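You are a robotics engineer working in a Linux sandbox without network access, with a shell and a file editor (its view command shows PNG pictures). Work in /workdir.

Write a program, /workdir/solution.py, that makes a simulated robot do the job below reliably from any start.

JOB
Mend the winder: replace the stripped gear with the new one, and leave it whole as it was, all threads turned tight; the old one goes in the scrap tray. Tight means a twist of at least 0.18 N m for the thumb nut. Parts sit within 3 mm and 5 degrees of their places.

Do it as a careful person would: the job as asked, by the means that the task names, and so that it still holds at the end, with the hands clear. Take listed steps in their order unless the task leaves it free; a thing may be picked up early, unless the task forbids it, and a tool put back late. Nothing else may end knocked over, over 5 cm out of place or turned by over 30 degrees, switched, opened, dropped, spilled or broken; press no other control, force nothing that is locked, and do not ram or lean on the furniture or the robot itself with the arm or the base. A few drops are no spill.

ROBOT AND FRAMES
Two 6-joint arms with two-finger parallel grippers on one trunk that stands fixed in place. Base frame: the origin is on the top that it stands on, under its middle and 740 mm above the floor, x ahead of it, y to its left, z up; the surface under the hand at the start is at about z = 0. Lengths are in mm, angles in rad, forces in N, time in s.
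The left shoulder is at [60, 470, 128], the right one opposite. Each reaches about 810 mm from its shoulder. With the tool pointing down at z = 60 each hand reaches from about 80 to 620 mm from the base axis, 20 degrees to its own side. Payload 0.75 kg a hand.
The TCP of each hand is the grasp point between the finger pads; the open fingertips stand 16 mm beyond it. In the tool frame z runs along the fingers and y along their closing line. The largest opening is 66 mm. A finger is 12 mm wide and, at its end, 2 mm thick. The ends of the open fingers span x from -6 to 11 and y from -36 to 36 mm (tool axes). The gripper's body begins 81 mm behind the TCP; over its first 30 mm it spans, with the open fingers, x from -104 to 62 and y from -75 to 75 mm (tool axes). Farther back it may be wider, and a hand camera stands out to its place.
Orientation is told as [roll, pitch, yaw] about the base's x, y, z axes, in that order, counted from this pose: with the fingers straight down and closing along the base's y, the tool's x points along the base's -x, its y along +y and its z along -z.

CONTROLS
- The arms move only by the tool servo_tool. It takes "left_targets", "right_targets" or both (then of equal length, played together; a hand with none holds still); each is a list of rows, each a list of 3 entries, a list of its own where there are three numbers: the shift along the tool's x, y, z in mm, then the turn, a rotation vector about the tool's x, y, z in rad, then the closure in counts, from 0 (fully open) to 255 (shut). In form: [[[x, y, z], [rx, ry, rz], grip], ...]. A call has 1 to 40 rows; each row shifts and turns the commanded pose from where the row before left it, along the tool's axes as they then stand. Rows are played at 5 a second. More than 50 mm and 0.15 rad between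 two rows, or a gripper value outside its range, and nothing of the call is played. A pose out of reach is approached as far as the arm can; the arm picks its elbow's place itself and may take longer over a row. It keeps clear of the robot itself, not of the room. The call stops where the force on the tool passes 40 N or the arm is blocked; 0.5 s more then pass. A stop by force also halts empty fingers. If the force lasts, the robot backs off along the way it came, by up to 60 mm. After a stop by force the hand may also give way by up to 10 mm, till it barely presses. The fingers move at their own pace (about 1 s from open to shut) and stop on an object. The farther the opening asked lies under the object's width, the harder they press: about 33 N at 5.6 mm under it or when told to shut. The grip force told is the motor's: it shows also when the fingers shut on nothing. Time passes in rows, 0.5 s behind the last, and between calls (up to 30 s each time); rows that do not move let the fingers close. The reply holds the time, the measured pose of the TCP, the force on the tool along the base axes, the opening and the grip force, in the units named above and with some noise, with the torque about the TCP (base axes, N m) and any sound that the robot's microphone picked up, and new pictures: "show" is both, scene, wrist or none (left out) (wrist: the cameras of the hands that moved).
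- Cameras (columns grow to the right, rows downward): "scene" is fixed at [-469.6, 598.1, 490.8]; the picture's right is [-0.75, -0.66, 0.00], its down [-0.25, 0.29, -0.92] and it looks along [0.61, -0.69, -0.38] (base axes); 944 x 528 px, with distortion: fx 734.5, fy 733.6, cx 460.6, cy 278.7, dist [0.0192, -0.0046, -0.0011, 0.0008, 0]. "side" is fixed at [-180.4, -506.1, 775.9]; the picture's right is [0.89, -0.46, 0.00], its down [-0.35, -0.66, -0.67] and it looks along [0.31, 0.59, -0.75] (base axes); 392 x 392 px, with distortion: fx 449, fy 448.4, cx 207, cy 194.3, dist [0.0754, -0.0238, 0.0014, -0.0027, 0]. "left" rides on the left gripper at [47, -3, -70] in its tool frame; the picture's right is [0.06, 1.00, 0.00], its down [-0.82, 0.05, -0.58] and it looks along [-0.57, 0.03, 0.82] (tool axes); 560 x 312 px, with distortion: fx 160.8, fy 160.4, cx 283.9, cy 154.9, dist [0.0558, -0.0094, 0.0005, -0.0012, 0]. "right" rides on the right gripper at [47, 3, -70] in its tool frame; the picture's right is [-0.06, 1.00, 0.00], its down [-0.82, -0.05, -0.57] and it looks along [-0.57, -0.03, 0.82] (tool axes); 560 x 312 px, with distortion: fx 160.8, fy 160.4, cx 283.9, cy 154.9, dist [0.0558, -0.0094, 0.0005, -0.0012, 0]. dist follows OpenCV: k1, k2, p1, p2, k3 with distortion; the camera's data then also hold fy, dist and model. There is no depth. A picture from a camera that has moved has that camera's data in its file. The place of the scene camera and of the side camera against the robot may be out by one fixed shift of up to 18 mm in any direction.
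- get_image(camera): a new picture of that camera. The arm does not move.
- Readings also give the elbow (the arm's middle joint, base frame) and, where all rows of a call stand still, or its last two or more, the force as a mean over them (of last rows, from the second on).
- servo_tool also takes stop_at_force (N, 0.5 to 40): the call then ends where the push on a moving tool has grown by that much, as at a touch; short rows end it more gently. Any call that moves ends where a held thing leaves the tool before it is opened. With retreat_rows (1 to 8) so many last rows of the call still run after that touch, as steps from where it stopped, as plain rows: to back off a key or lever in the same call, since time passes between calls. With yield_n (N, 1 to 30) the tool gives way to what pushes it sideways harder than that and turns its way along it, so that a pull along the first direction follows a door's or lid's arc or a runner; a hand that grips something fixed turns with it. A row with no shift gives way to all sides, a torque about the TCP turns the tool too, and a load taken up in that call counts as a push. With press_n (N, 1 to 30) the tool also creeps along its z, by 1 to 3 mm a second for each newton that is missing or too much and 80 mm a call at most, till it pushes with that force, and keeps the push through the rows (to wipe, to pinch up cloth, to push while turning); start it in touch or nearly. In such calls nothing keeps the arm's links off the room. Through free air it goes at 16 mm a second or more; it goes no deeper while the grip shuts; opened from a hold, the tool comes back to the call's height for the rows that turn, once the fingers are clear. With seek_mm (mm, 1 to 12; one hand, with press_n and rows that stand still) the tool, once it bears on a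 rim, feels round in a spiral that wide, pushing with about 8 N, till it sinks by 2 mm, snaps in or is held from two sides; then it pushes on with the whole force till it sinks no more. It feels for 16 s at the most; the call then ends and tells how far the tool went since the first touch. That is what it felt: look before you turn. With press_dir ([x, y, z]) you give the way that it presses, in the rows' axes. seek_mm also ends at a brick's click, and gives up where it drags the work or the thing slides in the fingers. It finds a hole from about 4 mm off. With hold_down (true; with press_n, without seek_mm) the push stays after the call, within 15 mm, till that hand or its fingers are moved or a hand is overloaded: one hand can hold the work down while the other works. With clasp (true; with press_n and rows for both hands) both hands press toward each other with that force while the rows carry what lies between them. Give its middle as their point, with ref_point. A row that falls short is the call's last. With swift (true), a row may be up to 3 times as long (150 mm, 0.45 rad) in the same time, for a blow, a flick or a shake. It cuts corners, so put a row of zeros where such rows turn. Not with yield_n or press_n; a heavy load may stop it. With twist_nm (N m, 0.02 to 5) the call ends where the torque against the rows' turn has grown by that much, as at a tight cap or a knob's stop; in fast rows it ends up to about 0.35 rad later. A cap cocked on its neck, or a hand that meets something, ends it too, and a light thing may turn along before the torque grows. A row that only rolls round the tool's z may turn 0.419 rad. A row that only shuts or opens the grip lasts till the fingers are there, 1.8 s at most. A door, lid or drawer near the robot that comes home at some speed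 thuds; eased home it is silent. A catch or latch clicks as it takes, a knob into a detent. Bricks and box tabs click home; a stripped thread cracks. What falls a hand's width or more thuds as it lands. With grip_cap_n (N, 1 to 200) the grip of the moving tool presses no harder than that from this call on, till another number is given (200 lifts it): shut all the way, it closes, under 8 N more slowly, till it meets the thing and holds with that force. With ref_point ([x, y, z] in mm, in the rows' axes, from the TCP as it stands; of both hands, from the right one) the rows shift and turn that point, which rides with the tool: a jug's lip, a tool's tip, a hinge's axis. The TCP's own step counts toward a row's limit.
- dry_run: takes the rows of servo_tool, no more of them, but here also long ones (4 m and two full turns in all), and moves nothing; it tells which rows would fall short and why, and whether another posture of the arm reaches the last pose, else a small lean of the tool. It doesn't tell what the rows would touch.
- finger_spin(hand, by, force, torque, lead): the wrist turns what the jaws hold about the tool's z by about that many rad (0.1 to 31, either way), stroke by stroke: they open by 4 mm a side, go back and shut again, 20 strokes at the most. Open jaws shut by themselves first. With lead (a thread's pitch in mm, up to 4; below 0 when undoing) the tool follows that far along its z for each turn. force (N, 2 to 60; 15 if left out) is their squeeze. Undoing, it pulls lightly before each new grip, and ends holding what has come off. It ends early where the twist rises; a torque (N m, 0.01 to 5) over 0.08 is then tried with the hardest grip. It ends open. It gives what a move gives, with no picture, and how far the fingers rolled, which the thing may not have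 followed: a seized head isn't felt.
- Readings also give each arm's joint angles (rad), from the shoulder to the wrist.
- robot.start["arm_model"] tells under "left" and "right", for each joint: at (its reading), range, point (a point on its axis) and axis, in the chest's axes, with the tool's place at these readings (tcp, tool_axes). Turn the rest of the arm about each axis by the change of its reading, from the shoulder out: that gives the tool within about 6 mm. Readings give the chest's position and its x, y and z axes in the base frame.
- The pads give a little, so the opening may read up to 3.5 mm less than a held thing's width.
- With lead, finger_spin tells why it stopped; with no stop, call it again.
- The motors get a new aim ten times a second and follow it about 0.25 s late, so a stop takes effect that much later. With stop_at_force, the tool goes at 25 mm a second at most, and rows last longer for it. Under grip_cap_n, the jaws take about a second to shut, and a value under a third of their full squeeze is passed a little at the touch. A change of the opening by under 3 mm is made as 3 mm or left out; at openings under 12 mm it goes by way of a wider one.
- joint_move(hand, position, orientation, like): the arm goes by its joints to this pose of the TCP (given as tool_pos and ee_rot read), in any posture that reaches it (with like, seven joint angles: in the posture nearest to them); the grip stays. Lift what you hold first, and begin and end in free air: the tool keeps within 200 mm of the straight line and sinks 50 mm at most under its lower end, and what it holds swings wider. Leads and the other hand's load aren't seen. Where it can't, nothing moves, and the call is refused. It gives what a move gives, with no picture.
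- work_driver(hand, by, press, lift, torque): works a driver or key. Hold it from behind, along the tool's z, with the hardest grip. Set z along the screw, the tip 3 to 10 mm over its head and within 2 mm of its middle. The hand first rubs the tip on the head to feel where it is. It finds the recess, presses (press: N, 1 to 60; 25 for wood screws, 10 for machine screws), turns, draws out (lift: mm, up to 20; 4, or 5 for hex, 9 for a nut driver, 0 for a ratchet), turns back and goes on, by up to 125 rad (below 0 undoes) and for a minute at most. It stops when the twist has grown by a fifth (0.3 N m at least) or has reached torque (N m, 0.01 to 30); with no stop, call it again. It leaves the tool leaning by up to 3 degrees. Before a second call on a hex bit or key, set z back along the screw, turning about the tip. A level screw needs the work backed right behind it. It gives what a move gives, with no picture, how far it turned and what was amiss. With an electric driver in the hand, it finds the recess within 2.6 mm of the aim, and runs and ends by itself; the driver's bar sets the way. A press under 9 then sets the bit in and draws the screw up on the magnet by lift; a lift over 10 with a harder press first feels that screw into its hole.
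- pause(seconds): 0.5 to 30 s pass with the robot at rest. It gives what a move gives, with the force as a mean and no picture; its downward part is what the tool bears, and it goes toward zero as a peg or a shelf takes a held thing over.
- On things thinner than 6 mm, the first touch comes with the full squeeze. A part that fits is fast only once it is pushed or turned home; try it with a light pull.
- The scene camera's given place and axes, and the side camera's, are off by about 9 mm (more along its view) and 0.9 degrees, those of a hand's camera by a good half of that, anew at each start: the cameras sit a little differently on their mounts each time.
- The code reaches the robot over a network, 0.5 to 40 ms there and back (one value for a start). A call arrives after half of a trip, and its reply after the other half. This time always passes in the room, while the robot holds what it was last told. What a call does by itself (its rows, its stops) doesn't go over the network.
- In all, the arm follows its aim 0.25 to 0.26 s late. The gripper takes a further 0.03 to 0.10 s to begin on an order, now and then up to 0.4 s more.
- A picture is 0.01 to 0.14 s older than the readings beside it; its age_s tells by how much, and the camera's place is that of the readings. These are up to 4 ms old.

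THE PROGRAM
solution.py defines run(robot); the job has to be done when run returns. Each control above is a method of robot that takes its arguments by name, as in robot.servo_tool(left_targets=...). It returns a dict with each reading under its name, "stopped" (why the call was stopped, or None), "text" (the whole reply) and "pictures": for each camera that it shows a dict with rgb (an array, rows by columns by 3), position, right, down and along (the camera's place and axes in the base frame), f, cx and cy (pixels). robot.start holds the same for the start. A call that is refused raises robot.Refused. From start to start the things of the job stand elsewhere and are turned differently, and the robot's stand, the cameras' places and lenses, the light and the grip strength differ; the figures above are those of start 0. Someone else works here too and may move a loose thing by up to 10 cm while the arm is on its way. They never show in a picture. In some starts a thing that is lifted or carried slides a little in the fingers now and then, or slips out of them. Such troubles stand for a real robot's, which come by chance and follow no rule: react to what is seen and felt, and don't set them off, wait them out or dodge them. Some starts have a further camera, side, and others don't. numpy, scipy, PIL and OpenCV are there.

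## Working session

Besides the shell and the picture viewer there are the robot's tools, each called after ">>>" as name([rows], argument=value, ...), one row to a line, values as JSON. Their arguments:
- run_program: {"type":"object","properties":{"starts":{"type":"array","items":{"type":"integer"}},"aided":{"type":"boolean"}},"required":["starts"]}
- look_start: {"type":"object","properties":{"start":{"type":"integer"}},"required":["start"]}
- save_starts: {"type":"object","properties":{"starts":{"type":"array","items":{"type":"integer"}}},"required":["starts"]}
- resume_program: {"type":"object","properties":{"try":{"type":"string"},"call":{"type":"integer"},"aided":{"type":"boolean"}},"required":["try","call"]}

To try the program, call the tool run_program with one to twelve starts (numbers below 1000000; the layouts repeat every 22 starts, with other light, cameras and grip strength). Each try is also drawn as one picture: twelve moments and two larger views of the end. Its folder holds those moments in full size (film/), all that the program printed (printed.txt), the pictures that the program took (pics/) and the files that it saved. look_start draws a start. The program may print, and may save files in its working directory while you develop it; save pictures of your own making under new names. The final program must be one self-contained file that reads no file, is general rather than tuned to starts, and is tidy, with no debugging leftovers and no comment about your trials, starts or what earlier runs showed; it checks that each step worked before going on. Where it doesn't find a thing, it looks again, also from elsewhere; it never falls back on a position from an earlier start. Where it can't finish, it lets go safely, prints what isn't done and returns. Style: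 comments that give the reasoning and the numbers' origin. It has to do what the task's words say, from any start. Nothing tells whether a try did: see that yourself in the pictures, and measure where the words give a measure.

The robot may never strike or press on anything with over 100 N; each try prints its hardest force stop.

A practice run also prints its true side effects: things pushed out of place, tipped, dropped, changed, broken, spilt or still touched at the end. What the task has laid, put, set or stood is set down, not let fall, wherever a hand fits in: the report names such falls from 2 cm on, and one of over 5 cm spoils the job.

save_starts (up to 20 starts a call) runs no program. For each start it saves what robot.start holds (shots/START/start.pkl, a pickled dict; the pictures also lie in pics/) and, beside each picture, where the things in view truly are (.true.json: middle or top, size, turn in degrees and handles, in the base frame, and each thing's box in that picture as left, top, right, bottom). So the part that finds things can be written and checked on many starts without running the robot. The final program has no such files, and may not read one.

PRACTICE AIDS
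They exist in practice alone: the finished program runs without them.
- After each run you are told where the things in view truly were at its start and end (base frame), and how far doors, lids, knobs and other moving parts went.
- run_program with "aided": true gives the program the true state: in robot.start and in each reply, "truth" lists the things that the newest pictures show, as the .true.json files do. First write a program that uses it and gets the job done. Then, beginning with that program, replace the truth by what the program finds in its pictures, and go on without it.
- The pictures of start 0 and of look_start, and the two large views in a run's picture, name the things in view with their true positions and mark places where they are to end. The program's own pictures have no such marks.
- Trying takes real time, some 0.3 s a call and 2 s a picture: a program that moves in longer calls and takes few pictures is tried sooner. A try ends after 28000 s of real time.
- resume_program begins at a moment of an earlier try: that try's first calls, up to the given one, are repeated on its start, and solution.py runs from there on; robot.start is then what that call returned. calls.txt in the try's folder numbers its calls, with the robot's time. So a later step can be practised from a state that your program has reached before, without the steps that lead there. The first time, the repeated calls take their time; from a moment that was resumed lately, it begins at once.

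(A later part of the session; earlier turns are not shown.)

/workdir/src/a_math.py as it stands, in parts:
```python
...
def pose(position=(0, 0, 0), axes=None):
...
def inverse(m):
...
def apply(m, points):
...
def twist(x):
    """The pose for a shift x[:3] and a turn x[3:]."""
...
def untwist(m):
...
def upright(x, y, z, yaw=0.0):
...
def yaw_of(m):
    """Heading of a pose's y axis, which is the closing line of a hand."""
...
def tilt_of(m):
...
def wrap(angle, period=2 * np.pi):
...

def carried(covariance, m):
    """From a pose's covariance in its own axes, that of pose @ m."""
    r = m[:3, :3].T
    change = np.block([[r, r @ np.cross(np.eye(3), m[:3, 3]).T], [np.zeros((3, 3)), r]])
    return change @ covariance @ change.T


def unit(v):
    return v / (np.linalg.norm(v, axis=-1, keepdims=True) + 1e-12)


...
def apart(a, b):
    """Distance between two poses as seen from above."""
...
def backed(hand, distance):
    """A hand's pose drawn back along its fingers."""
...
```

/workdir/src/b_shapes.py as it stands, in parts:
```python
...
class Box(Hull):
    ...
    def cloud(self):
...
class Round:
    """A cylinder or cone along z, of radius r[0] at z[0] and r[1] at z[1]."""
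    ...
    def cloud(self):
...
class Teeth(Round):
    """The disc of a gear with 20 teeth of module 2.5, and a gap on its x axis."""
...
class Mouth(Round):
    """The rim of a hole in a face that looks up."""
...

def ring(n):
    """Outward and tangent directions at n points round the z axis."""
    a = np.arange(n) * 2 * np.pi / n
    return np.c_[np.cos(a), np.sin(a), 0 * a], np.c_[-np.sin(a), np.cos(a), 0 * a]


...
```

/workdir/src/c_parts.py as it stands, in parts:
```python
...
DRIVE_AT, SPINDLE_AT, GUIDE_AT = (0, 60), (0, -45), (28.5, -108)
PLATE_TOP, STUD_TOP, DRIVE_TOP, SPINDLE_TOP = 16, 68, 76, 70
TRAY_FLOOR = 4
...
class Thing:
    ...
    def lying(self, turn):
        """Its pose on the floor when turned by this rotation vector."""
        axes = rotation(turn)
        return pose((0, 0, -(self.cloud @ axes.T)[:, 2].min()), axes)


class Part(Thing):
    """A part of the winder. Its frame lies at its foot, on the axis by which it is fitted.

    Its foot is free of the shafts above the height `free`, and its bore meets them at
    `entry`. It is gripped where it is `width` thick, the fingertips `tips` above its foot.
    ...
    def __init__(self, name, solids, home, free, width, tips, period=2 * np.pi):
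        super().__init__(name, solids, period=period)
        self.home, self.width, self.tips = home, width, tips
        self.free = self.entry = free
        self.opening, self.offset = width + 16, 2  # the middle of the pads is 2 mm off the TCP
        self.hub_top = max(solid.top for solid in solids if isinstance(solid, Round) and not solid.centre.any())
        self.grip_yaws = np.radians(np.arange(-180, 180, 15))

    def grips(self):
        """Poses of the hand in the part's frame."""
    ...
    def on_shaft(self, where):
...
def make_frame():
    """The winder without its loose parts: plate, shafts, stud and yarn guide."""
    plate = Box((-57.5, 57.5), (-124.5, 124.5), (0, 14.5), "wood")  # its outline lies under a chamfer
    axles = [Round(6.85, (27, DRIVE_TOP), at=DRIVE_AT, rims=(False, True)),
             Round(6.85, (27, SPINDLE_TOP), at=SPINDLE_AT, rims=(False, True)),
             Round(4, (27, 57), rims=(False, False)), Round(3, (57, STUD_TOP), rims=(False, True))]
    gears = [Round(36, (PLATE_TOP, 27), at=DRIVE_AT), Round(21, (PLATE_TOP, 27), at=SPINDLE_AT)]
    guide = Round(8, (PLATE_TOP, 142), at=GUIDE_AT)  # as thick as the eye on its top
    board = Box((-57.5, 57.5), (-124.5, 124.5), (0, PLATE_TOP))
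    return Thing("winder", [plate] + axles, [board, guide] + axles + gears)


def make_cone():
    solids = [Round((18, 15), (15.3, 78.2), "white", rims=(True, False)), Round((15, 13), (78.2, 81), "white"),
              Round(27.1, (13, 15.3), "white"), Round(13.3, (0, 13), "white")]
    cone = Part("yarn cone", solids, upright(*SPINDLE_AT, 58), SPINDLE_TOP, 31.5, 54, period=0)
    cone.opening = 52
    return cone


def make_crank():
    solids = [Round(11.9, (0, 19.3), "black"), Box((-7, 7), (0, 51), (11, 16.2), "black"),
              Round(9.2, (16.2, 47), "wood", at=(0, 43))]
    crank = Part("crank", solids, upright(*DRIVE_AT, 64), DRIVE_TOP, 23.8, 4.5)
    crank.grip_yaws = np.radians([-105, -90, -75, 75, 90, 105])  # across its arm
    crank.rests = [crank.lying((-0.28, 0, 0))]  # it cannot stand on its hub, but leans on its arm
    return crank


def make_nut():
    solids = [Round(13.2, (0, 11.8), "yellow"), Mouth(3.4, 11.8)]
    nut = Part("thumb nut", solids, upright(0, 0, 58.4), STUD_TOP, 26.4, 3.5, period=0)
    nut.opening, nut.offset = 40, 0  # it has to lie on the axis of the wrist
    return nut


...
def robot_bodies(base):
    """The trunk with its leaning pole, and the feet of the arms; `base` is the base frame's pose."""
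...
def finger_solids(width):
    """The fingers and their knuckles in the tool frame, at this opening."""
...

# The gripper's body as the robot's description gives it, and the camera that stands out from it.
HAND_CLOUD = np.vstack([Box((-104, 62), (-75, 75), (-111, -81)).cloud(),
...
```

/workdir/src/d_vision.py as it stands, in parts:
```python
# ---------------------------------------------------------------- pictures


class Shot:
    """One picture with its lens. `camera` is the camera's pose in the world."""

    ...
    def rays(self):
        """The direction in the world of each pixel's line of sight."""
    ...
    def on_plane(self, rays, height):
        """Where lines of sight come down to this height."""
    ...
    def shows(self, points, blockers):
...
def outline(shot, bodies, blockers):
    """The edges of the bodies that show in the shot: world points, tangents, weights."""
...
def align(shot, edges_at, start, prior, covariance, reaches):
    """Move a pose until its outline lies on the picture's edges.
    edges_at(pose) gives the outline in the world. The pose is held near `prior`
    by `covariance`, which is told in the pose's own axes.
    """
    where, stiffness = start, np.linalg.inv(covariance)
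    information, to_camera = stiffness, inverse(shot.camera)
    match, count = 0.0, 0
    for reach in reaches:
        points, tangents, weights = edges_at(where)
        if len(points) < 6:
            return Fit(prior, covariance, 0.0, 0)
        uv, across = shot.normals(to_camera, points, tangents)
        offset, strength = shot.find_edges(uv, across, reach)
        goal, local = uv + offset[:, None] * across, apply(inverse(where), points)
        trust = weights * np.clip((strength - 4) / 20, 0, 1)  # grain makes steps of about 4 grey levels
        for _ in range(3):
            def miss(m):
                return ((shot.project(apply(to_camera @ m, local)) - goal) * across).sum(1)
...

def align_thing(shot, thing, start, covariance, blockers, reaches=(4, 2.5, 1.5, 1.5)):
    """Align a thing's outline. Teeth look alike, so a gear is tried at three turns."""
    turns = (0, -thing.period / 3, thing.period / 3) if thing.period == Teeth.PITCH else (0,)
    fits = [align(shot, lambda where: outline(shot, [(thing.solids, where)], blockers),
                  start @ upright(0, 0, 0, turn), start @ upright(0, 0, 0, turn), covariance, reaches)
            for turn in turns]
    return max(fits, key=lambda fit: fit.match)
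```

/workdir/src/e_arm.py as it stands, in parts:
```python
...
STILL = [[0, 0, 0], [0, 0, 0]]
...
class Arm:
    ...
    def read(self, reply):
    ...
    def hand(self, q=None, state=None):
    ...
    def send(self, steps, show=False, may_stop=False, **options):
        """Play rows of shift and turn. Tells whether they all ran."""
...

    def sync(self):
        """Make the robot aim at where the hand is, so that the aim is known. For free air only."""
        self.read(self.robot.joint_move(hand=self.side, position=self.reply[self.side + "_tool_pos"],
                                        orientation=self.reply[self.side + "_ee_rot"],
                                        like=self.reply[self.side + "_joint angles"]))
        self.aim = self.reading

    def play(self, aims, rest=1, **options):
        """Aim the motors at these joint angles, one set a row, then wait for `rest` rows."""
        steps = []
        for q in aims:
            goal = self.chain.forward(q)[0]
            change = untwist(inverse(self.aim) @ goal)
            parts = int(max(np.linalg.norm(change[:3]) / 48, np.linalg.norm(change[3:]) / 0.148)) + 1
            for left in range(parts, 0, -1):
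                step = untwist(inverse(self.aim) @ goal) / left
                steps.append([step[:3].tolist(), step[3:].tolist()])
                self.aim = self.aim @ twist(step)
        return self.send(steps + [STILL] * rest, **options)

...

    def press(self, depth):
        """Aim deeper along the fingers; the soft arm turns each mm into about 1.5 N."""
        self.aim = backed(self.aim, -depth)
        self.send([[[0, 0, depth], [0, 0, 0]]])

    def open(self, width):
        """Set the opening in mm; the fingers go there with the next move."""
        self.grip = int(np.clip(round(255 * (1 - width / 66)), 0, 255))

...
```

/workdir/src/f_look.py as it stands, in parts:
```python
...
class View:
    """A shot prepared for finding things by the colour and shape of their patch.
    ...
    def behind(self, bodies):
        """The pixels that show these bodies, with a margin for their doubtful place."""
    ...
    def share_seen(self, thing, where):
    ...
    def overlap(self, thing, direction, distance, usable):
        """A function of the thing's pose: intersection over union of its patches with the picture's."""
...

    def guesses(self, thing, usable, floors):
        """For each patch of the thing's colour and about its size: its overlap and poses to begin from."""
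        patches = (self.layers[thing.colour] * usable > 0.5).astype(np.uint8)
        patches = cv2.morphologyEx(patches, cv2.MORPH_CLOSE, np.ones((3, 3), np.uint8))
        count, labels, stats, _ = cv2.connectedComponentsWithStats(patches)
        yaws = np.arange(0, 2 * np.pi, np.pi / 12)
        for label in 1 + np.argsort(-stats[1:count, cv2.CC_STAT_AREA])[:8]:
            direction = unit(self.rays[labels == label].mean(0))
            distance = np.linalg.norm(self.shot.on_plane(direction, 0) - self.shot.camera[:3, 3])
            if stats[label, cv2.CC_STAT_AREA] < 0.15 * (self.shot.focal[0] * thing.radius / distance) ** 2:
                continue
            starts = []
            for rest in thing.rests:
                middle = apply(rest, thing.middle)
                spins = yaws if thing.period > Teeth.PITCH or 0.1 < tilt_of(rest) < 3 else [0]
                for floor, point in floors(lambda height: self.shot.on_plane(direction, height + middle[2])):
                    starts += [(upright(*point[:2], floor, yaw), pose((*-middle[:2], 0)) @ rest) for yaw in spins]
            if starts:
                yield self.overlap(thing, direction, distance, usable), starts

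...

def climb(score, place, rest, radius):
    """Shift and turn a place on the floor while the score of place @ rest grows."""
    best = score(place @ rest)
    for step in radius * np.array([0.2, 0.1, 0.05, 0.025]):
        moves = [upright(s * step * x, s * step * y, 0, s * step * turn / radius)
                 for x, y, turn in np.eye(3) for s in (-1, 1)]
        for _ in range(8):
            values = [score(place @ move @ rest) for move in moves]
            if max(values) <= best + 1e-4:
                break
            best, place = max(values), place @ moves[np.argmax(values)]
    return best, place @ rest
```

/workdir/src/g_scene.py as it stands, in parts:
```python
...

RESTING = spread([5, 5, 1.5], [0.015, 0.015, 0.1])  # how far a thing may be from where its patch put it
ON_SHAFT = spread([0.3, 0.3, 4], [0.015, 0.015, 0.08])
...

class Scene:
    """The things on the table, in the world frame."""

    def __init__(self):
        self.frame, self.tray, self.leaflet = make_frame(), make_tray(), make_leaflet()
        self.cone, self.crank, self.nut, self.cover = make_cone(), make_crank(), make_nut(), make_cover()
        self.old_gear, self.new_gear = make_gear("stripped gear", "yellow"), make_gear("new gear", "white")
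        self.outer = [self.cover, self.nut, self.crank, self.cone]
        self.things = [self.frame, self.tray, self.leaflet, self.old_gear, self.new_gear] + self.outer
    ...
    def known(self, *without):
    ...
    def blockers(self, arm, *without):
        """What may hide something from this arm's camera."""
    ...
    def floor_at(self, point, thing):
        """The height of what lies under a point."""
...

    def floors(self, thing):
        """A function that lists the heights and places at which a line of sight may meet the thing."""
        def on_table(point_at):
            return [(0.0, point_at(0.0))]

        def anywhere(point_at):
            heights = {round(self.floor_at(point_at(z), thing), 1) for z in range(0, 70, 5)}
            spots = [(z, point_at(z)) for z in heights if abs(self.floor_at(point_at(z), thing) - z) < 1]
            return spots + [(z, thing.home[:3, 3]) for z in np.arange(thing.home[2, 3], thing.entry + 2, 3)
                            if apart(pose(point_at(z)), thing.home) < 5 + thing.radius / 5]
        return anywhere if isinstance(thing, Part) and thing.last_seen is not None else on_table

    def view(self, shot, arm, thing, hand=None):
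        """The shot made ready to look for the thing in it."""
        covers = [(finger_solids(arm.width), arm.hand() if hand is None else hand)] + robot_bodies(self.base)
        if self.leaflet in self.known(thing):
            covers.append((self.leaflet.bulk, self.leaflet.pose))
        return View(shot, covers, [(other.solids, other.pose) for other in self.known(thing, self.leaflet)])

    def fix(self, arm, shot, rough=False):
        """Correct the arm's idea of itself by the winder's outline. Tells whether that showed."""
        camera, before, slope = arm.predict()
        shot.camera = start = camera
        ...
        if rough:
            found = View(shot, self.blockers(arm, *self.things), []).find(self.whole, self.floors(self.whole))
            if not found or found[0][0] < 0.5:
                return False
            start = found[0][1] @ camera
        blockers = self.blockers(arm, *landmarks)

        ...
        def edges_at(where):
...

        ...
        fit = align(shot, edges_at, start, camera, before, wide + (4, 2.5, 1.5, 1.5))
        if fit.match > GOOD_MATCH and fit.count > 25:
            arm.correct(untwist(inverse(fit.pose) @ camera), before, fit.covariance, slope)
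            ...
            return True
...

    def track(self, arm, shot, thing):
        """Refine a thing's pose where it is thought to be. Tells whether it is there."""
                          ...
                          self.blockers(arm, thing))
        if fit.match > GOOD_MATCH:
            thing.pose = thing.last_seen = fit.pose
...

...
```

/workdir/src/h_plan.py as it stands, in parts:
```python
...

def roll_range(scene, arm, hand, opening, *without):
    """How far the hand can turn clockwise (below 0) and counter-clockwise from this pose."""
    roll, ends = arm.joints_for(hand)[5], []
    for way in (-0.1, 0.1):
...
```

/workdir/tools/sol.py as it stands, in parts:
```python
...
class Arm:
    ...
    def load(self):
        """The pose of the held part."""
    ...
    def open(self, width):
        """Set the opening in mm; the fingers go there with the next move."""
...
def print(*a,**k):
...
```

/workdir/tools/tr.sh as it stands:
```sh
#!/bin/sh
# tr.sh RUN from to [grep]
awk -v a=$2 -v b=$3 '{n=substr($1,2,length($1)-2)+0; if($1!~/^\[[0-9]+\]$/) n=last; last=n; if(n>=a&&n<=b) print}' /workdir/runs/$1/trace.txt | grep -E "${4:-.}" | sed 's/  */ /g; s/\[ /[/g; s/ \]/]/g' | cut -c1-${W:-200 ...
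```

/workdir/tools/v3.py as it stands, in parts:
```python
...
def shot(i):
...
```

View /tmp/a.png

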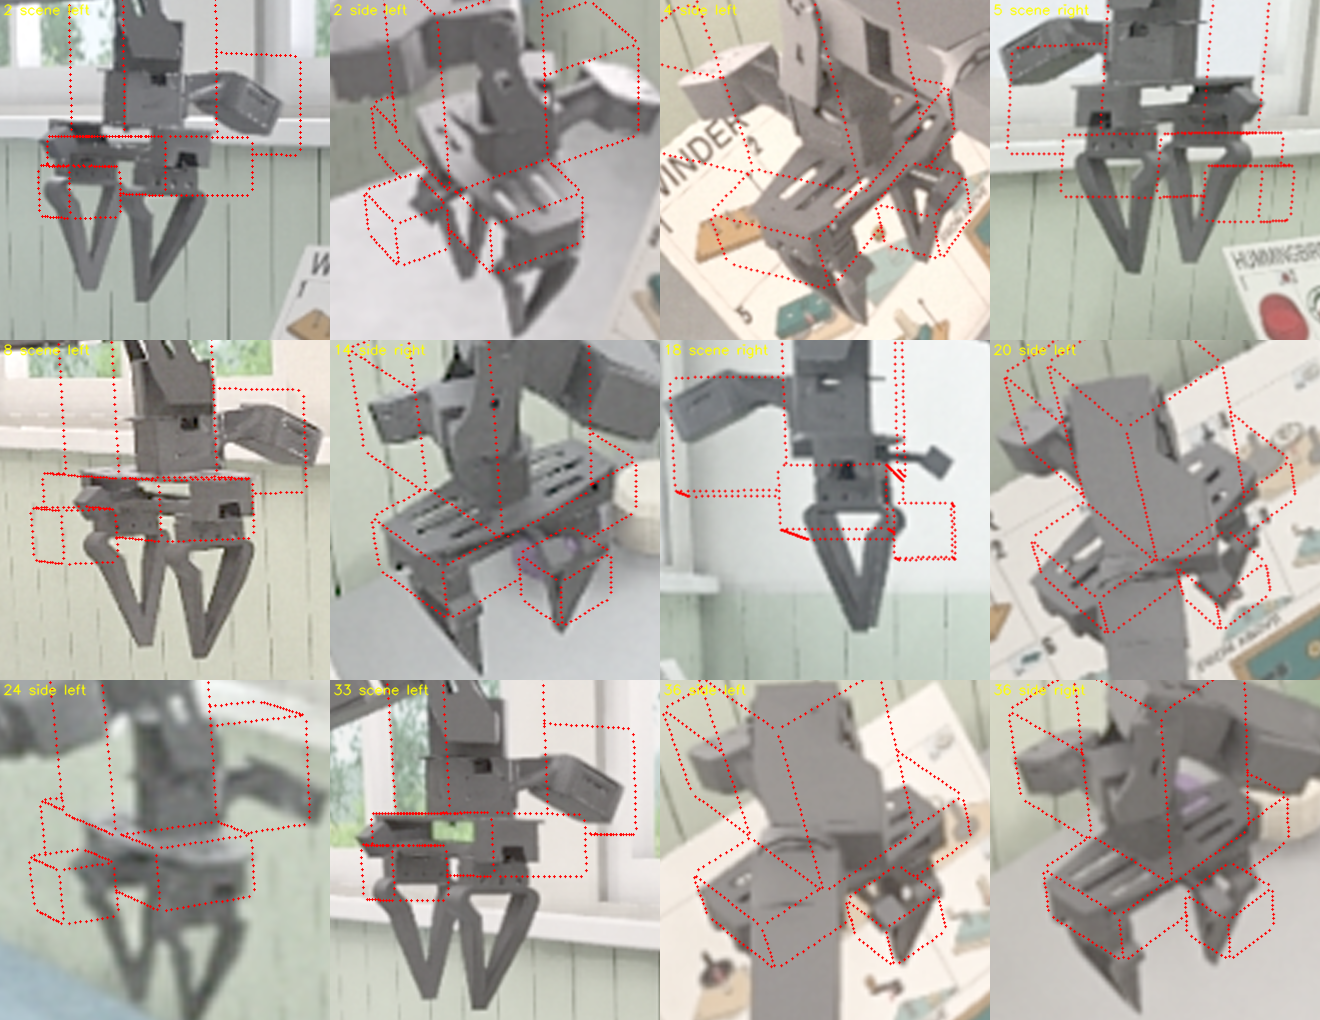

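```bash
cd /workdir; for a in "10 226 242" "5 250 264" "0 428 445"; do set -- $a; W=200 tools/tr.sh 018_start$1 $2 $3 " >|roll|fingers|PRINT|====|track" | sed 's/hand \[[^]]*\]//' | cut -c1-150; echo; done; python3 - <<'E'
import pickle
L=pickle.load(open('/workdir/runs/018_start10/log.pkl','rb'))
print([t for t in L[242]['out']['truth'] if t['name']=='thumb nut'])
E
tail -30 runs/018_start10/printed.txt | cut -c1-300
```

```text
[227] fingers 40 gf 0.0  yaw 2.96 w 40.3 F [-0.5 3.8 -2.3] Tz -0.01
[228] roll 4.90 True  yaw 1.57 w 40.3 F [3.1 -5.2 0.9] Tz 0.01
[228] track thumb nut True 0.78/59 [-0.1 -0.2 59.2] yaw 0.0 tilt 0.3 | TRUE [0. 0. 65.] yaw -94 tilt 0 z [59.0, 71.0]
[232] fingers 0 gf 32.9  yaw 1.57 w 25.8 F [0.1 -0.8 -5.8] Tz 0.05
[233] roll -0.15 True  yaw 1.42 w 25.8 F [1.5 -3.3 0.2] Tz 0.03
[235] > stopped in row 4 (left hand): the torque grew by the amount asked; the commanded pose is now the measured one
[235] roll -4.70 False  yaw -1.97 w 25.8 F [0.2 -1.1 0.7] Tz -0.29
[236] roll -0.01 True  yaw -1.97 w 25.8 F [-0.2 -1.4 -0.1] Tz -0.15
[237] roll -0.01 True  yaw -1.97 w 25.8 F [-3. 4.1 -0.4] Tz 0.14
[238] roll -0.01 True  yaw -1.97 w 25.8 F [-0.9 -0.8 0.3] Tz 0.21
[239] roll -0.01 True  yaw -1.99 w 25.8 F [-3.3 8.6 -0.3] Tz 0.36
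[241] fingers 40 gf 0.0  yaw -1.97 w 39.9 F [0.8 -1.5 -4.4] Tz -0.05
[242] track thumb nut True 0.87/59 [-0.2 0.2 57.5] yaw 0.0 tilt 0.4 | TRUE [0. 0. 65.] yaw 70 tilt 0 z [59.0, 71.0]
[242] ===== fitting the crank t=516

[251] fingers 40 gf 0.1  yaw 2.96 w 39.8 F [1.4 -1.5 0.6] Tz 0.01
[252] roll 4.90 True  yaw 1.56 w 39.8 F [1.5 -3.7 0.3] Tz 0.01
[252] track thumb nut True 0.70/59 [0.4 -0. 58.7] yaw -0.0 tilt 0.6 | TRUE [0. 0. 65.] yaw 121 tilt 0 z [59.0, 71.0]
[255] fingers 0 gf 32.9  yaw 1.56 w 25.8 F [1.7 -6.1 -3.] Tz -0.03
[256] roll -0.15 True  yaw 1.42 w 25.8 F [4.4 -10.2 0.1] Tz 0.07
[258] > stopped in row 11 (left hand): the torque grew by the amount asked; the commanded pose is now the measured one
[258] roll -4.70 False  yaw -2.48 w 24.8 F [-0.3 1.8 0.1] Tz -0.30
[259] roll -0.01 True  yaw -2.47 w 24.8 F [0.7 -1.7 1.4] Tz -0.11
[260] roll -0.01 True  yaw -2.47 w 24.8 F [-2.1 3.1 0.] Tz 0.09
[261] roll -0.01 True  yaw -2.47 w 24.8 F [-2.3 1.6 1.3] Tz 0.37
[263] fingers 40 gf 0.0  yaw -2.46 w 39.8 F [-1.2 0.5 -6.6] Tz -0.01
[264] track thumb nut True 0.81/59 [0. -0.1 57.3] yaw 0.0 tilt 0.3 | TRUE [0. 0. 65.] yaw -87 tilt 0 z [59.0, 71.0]
[264] ===== fitting the crank t=560

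[429] fingers 40 gf 0.1  yaw -1.80 w 39.8 F [0.1 -3.2 -1.8] Tz 0.00
[430] roll 3.00 True  yaw 1.19 w 39.8 F [1.7 -5.5 -0.3] Tz -0.01
[430] track thumb nut True 0.81/59 [0.1 -0.1 58.2] yaw 0.4 tilt 0.4 | TRUE [0. 0. 65.] yaw 41 tilt 0 z [59.0, 71.0]
[435] fingers 0 gf 32.9  yaw 1.19 w 25.3 F [0.5 -4.1 7.5] Tz -0.07
[436] roll -0.15 True  yaw 1.04 w 25.3 F [-3.1 14.7 0.5] Tz 0.03
[437] > stopped in row 20 (left hand): the torque grew by the amount asked; the commanded pose is now the measured one
[437] roll -2.90 False  yaw -0.43 w 24.6 F [0.1 6.7 -5.4] Tz -0.19
[438] roll -0.01 True  yaw -0.43 w 24.6 F [-0.4 4.6 -1.] Tz -0.02
[439] roll -0.01 True  yaw -0.43 w 24.6 F [0. -1.2 0.2] Tz 0.20
[440] roll -0.01 True  yaw -0.44 w 24.6 F [-0.6 7.5 -4.3] Tz 0.27
[441] roll -0.01 True  yaw -0.46 w 24.6 F [-0.7 8.8 -4.] Tz 0.30
[442] roll -0.01 True  yaw -0.47 w 24.6 F [-2.3 3.6 -1.9] Tz 0.33
[444] fingers 40 gf 0.1  yaw -0.45 w 39.8 F [2. -13.6 -2.5] Tz -0.04
[445] track thumb nut True 0.83/59 [0.3 0.1 58.] yaw 0.6 tilt 0.4 | TRUE [0. 0. 65.] yaw -45 tilt 0 z [59.0, 71.0]
[445] ===== fitting the crank t=770

[{'name': 'thumb nut', 'centre': [235.0, 100.0, 65.0], 'size': [27.0, 26.0, 12.0], 'yaw': -20.0, 'tilt': 0, 'foot_top_z': [59.0, 71.0]}]
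[140] While fitting the cover: the cover has moved.
[271] While fitting the crank: the crank does not sit right.
[314] While fitting the crank: the crank has not snapped home.
[328] While fitting the crank: the crank has not snapped home.
[352] While fitting the crank: the crank does not sit right.
[410] The winder is mended.
```

```bash
cd /workdir; cp -r src /tmp/src_018; python3 - <<'E'
import re
def sub(f,a,b,n=1):
    s=open('src/'+f).read(); assert s.count(a)>=1,(f,a[:50]); open('src/'+f,'w').write(s.replace(a,b,n))
def between(f,a,b,new):
    s=open('src/'+f).read(); i=s.index(a); j=s.index(b,i) if b else len(s); open('src/'+f,'w').write(s[:i]+new+s[j:])

between('a_math.py','def carried','def unit','''def carried(changes, m):
    """From small shifts and turns of a pose (rows, in its own axes), those of pose @ m."""
    return np.c_[changes[:, :3] + np.cross(changes[:, 3:], m[:3, 3]), changes[:, 3:]] @ np.kron(np.eye(2), m[:3, :3])


''')

sub('b_shapes.py','def ring(n):','''class Bore(Mouth):
    """The mouth of a hollow shaft. From straight above, the bright pin inside is the clearer edge."""

    def edges(self, eye):
        out, along = ring(16)
        pin = 3 * out + [0, 0, PIN_TOP]
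        pin += (eye - self.centre - pin) * (self.top - PIN_TOP) / max(eye[2] - PIN_TOP, 1)  # as it shows in the mouth
        seen = np.hypot(pin[:, 0], pin[:, 1]) < self.r[1] - 0.3
        return [(self.centre + pin[seen], along[seen], np.ones(seen.sum()))] if seen.any() else super().edges(eye)


def ring(n):''')

sub('c_parts.py','PLATE_TOP, STUD_TOP, DRIVE_TOP, SPINDLE_TOP = 16, 68, 76, 70','PLATE_TOP, PIN_TOP, STUD_TOP, DRIVE_TOP, SPINDLE_TOP = 16, 58, 68, 76, 70')
sub('c_parts.py','''        return pose((0, 0, -(self.cloud @ axes.T)[:, 2].min()), axes)
''','''        return pose((0, 0, -(self.cloud @ axes.T)[:, 2].min()), axes)

    def turned_like(self, where, other):
        """The pose that looks just like `where` and is turned most nearly like `other`."""
        turn = yaw_of(inverse(where) @ other)
        return where @ upright(0, 0, 0, turn - (wrap(turn, self.period) if self.period else 0))
''')
sub('c_parts.py','''        self.grip_yaws = np.radians(np.arange(-180, 180, 15))
''','''        self.grip_yaws = np.radians(np.arange(-180, 180, 15))
        self.snapped = False  # whether it has been heard to snap home since it was last lifted
''')
sub('c_parts.py','''Round(4, (27, 57), rims=(False, False)), Round(3, (57, STUD_TOP), rims=(False, True))]
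''','''Round(4, (27, PIN_TOP), rims=(False, False)), Round(3, (PIN_TOP, STUD_TOP), rims=(False, True))]
    bores = [Bore(4, DRIVE_TOP, DRIVE_AT), Bore(4, SPINDLE_TOP, SPINDLE_AT)]
''')
sub('c_parts.py','[plate] + axles, [board','[plate] + axles + bores, [board')
between('c_parts.py','    solids = [Round((18, 15), (15.3','    cone = Part','''    solids = [Round((18, 15.2), (15.3, 77.4), "white", rims=(True, False)), Round((15.2, 13.1), (77.4, 81.1), "white"),
              Round(27.1, (12.3, 15.3), "white"), Round(13.3, (0, 12.3), "white")]
''')
between('c_parts.py','    solids = [Round(11.9','    crank = Part','''    knob = partial(Round, colour="wood", at=(0, 45))
    solids = [Round(11.8, (0, 19.1), "black"), Box((-6.6, 6.6), (9.8, 51), (13.3, 19.1), "black"),
              knob((5, 8.45), (19.1, 23.5), rims=(True, False)), knob((8.45, 9.5), (23.5, 42)),
              knob((9.5, 6), (42, 47.5), rims=(False, True))]
''')
sub('c_parts.py','lying((-0.28, 0, 0))','lying((-0.3, 0, 0))')
sub('c_parts.py','Round(13.2, (0, 11.8), "yellow"), Mouth(3.4, 11.8)','Round(13.1, (0, 11.8), "yellow"), Mouth(4.1, 11.8)')
between('c_parts.py',"# The gripper's body as",None,'''# Within the bounds that the robot's description gives, the gripper is a cross: the rail of
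# the fingers and a camera on either side of it. The wrist stands above them.
HAND_CLOUD = np.vstack([Box((-30, 30), (-75, 75), (-116, -81)).cloud(), Box((30, 64), (-16, 16), (-104, -64)).cloud(),
                        Box((-104, -30), (-28, 28), (-160, -105)).cloud(), Round(48, (-230, -125)).cloud()])
''')

between('d_vision.py','def align_thing',None,'''def align_thing(shot, thing, start, freedom, blockers):
    """Align a thing's outline. `freedom` lists the shifts and turns by which it may well be off.

    Edges draw the outline only over a few pixels, so a poor match is tried again from these.
    """
    def fit_from(where):
        return align(shot, lambda m: outline(shot, [(thing.solids, m)], blockers),
                     where, where, freedom.T @ freedom, (4, 2.5, 1.5, 1.5))

    steps = [sign * step for step in freedom for sign in (-1.2, 1.2)
             if np.linalg.norm(apply(twist(step), thing.cloud) - thing.cloud, axis=1).max() > 2]
    best = fit_from(start)
    for _ in range(3):
        if best.match > SURE_MATCH:
            break
        fit, start = max(((fit_from(start @ twist(step)), start @ twist(step)) for step in steps),
                         key=lambda pair: pair[0].match)
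        if fit.match > best.match + 0.06:  # among many tries, one is a little better by chance
            best = fit
        elif best.match > GOOD_MATCH:
            break
    return best
''')
sub('d_vision.py','''# ---------------------------------------------------------------- pictures

''','''# ---------------------------------------------------------------- pictures

GOOD_MATCH, SURE_MATCH = 0.5, 0.72  # shares of an outline that lie on edges; chance gives about a quarter

''')
sub('d_vision.py','if len(points) < 6:','if len(points) < 20:')

between('f_look.py','    def guesses(','def climb','''    def patches(self, thing, usable):
        """The direction and rough distance of each patch of the thing's colour and about its size."""
        mask = (self.layers[thing.colour] * usable > 0.5).astype(np.uint8)
        mask = cv2.morphologyEx(mask, cv2.MORPH_CLOSE, np.ones((3, 3), np.uint8))
        count, labels, stats, _ = cv2.connectedComponentsWithStats(mask)
        for label in 1 + np.argsort(-stats[1:count, cv2.CC_STAT_AREA])[:8]:
            direction = unit(self.rays[labels == label].mean(0))
            distance = np.linalg.norm(self.shot.on_plane(direction, 0) - self.shot.camera[:3, 3])
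            if stats[label, cv2.CC_STAT_AREA] > 0.15 * (self.shot.focal[0] * thing.radius / distance) ** 2:
                yield direction, distance

    def find(self, thing, starts_for):
        """Poses at which the thing may lie, the best first, each with its overlap."""
        colours = {solid.colour for solid in thing.solids if solid.colour}
        similar = [([s for s in solids if s.colour in colours], where) for solids, where in self.others]
        usable, found = self.open & ~self.behind(similar), []
        for direction, distance in self.patches(thing, usable):
            score = self.overlap(thing, direction, distance, usable)
            starts = starts_for(thing, partial(self.shot.on_plane, direction))
            rated = sorted(((score(place @ rest), place, rest) for place, rest in starts), key=lambda item: -item[0])
            found += [climb(score, place, rest, thing.radius) for value, place, rest in rated[:4] if value > 0.25]
        found = [(value, where) for value, where in found if self.share_seen(thing, where) > 0.4]
        return sorted(found, key=lambda pair: -pair[0])


''')

between('g_scene.py','RESTING = ','class Scene','''# How far a thing may be from where it is looked for: shifts and turns along and about x, y and z.
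RESTING = np.diag([4, 4, 1.5, 0.02, 0.02, 0.09])
ON_SHAFT = np.diag([0.5, 0.5, 3.5, 0.07, 0.07, 0.09])  # a push fit that has not snapped can lean by 6 degrees
SLIDING = np.diag([3, 0.4, 3, 0.01, 0.12, 0.085])  # between the pads, about their middle
PADS = pose((2, 0, 11))


''')
between('g_scene.py','    def floors(self','    def view(','''    def starts(self, thing, point_at):
        """Poses to try for a patch, each as a place on a level floor and a way to lie there.

        point_at(z) is where the line of sight to the patch has the height z. What
        has been handled may also lie on another thing, or be on its shaft.
        """
        def turns(rest):
            return np.arange(0, 2 * np.pi, np.pi / 12) if thing.period > Teeth.PITCH or 0.1 < tilt_of(rest) < 3 else [0]

        handled, found = isinstance(thing, Part) and thing.last_seen is not None, []
        floors = {self.floor_at(point_at(z), thing) for z in range(0, 70, 5)} if handled else {0}
        for floor, rest in itertools.product(floors, thing.rests):
            middle = apply(rest, thing.middle)
            point = point_at(floor + middle[2])
            if not handled or self.floor_at(point, thing) == floor:
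                found += [(upright(*point[:2], floor, yaw), pose((*-middle[:2], 0)) @ rest) for yaw in turns(rest)]
        for z in np.arange(thing.home[2, 3], thing.entry + 2, 4) if handled else ():
            if apart(pose(point_at(z + thing.middle[2])), thing.home) < np.hypot(*thing.middle[:2]) + thing.radius / 2:
                found += [(upright(*thing.home[:2, 3], z, yaw), np.eye(4)) for yaw in turns(thing.home)]
        return found

''')
sub('g_scene.py','''    def view(self, shot, arm, thing, hand=None):
        """The shot made ready to look for the thing in it."""
        covers = [(finger_solids(arm.width), arm.hand() if hand is None else hand)] + robot_bodies(self.base)
''','''    def find(self, arm, shot, thing):
        """Poses at which the thing's patch of colour fits the shot, the best first."""
        covers = self.blockers(arm, *self.known()) + robot_bodies(self.base)
''')
sub('g_scene.py','''        return View(shot, covers, [(other.solids, other.pose) for other in self.known(thing, self.leaflet)])
''','''        others = [] if thing is self.whole else self.known(thing, self.leaflet)
        view = View(shot, covers, [(other.solids, other.pose) for other in others])
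        return [where for overlap, where in view.find(thing, self.starts) if overlap > 0.5][:5]
''')
sub('g_scene.py','''            found = View(shot, self.blockers(arm, *self.things), []).find(self.whole, self.floors(self.whole))
            if not found or found[0][0] < 0.5:
                return False
            start = found[0][1] @ camera
''','''            found = self.find(arm, shot, self.whole)
            if not found:
                return False
            start = found[0] @ camera
''')
sub('g_scene.py','if fit.match > GOOD_MATCH and fit.count > 25:','if fit.match > GOOD_MATCH:')
between('g_scene.py','    def track(self',None,'''    def fit(self, arm, shot, thing, where):
        """Align a thing's outline near a pose."""
        if isinstance(thing, Part) and thing.on_shaft(where):
            where, freedom = upright(*thing.home[:2, 3], where[2, 3], yaw_of(where)), ON_SHAFT
        else:
            freedom = carried(RESTING, pose(axes=where[:3, :3]))
        return align_thing(shot, thing, where, freedom, self.blockers(arm, thing))

    def locate(self, arm, shot, thing):
        """Measure a thing where it is thought to be, or else anywhere in the shot. Tells whether it shows."""
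        fits = [] if thing.pose is None else [self.fit(arm, shot, thing, thing.pose)]
        if not any(fit.match > SURE_MATCH for fit in fits):
            fits += [self.fit(arm, shot, thing, where) for where in self.find(arm, shot, thing)]
        best = max(fits, key=lambda fit: fit.match, default=None)
        if best is None or best.match < GOOD_MATCH:
            return False
        thing.pose = thing.last_seen = best.pose if thing.pose is None else thing.turned_like(best.pose, thing.pose)
        return True

    def check_grasp(self, arm, shot):
        """Measure how the held part sits in the fingers; it may have slid."""
        fit = align_thing(shot, arm.held, arm.load(), carried(SLIDING, inverse(PADS) @ arm.grasp),
                          [(finger_solids(arm.width), arm.hand())])
        if fit.match > GOOD_MATCH:
            arm.grasp = inverse(arm.hand()) @ arm.held.turned_like(fit.pose, arm.load())
''')
between('h_plan.py','\n\ndef roll_range',None,'')

between('e_arm.py','    def sync(self)','    def play(','''    def sync(self):
        """Make the robot aim at where the hand is. After a stop, its aim is known only roughly."""
        self.read(self.robot.joint_move(hand=self.side, position=self.reply[self.side + "_tool_pos"],
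                                        orientation=self.reply[self.side + "_ee_rot"],
                                        like=self.reply[self.side + "_joint angles"]))
        self.aim = self.reading

''')
between('e_arm.py','    def press(self','    def open(','''    def press(self, depth, **options):
        """Aim deeper along the fingers, or back. Against something fixed, each mm gives 1.5 to 8 N."""
        self.aim = backed(self.aim, -depth)
        return self.send([[[0, 0, depth], [0, 0, 0]]], **options)

    def seek(self):
        """Let the robot feel round for the bore."""
        self.send([STILL] * 3, may_stop=True, press_n=8, seek_mm=4)
        self.sync()

''')
sub('e_arm.py','''    def press(self, depth''','''    def roll_left(self, way):
        """The angle by which the hand can still turn counter-clockwise (way 1) or clockwise (way -1)."""
        return way * self.ROLL_LIMIT - self.chain.roll_sign * self.q[5]

    def press(self, depth''')
sub('e_arm.py','''    JERK = ''','''    ROLL_LIMIT = 2.75  # of the last joint, well inside its range
    JERK = ''')
E
python3 - <<'E'
import numpy as np,cv2
exec(open('/workdir/src/0_head.py').read()+open('/workdir/src/a_math.py').read())
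m=twist(np.array([10,20,30,.3,.5,-.7])); d=np.random.randn(1,6)*1e-4
print(untwist(inverse(m)@twist(d[0])@m)*1e4, carried(d,m)*1e4)
E
```

```text
[-22.58469599   1.22085073 -20.05837228   0.46615407  -1.65012406
  -0.45833339] [[-22.58650136   1.21983338 -20.05654572   0.46615407  -1.65012406
   -0.45833339]]
```

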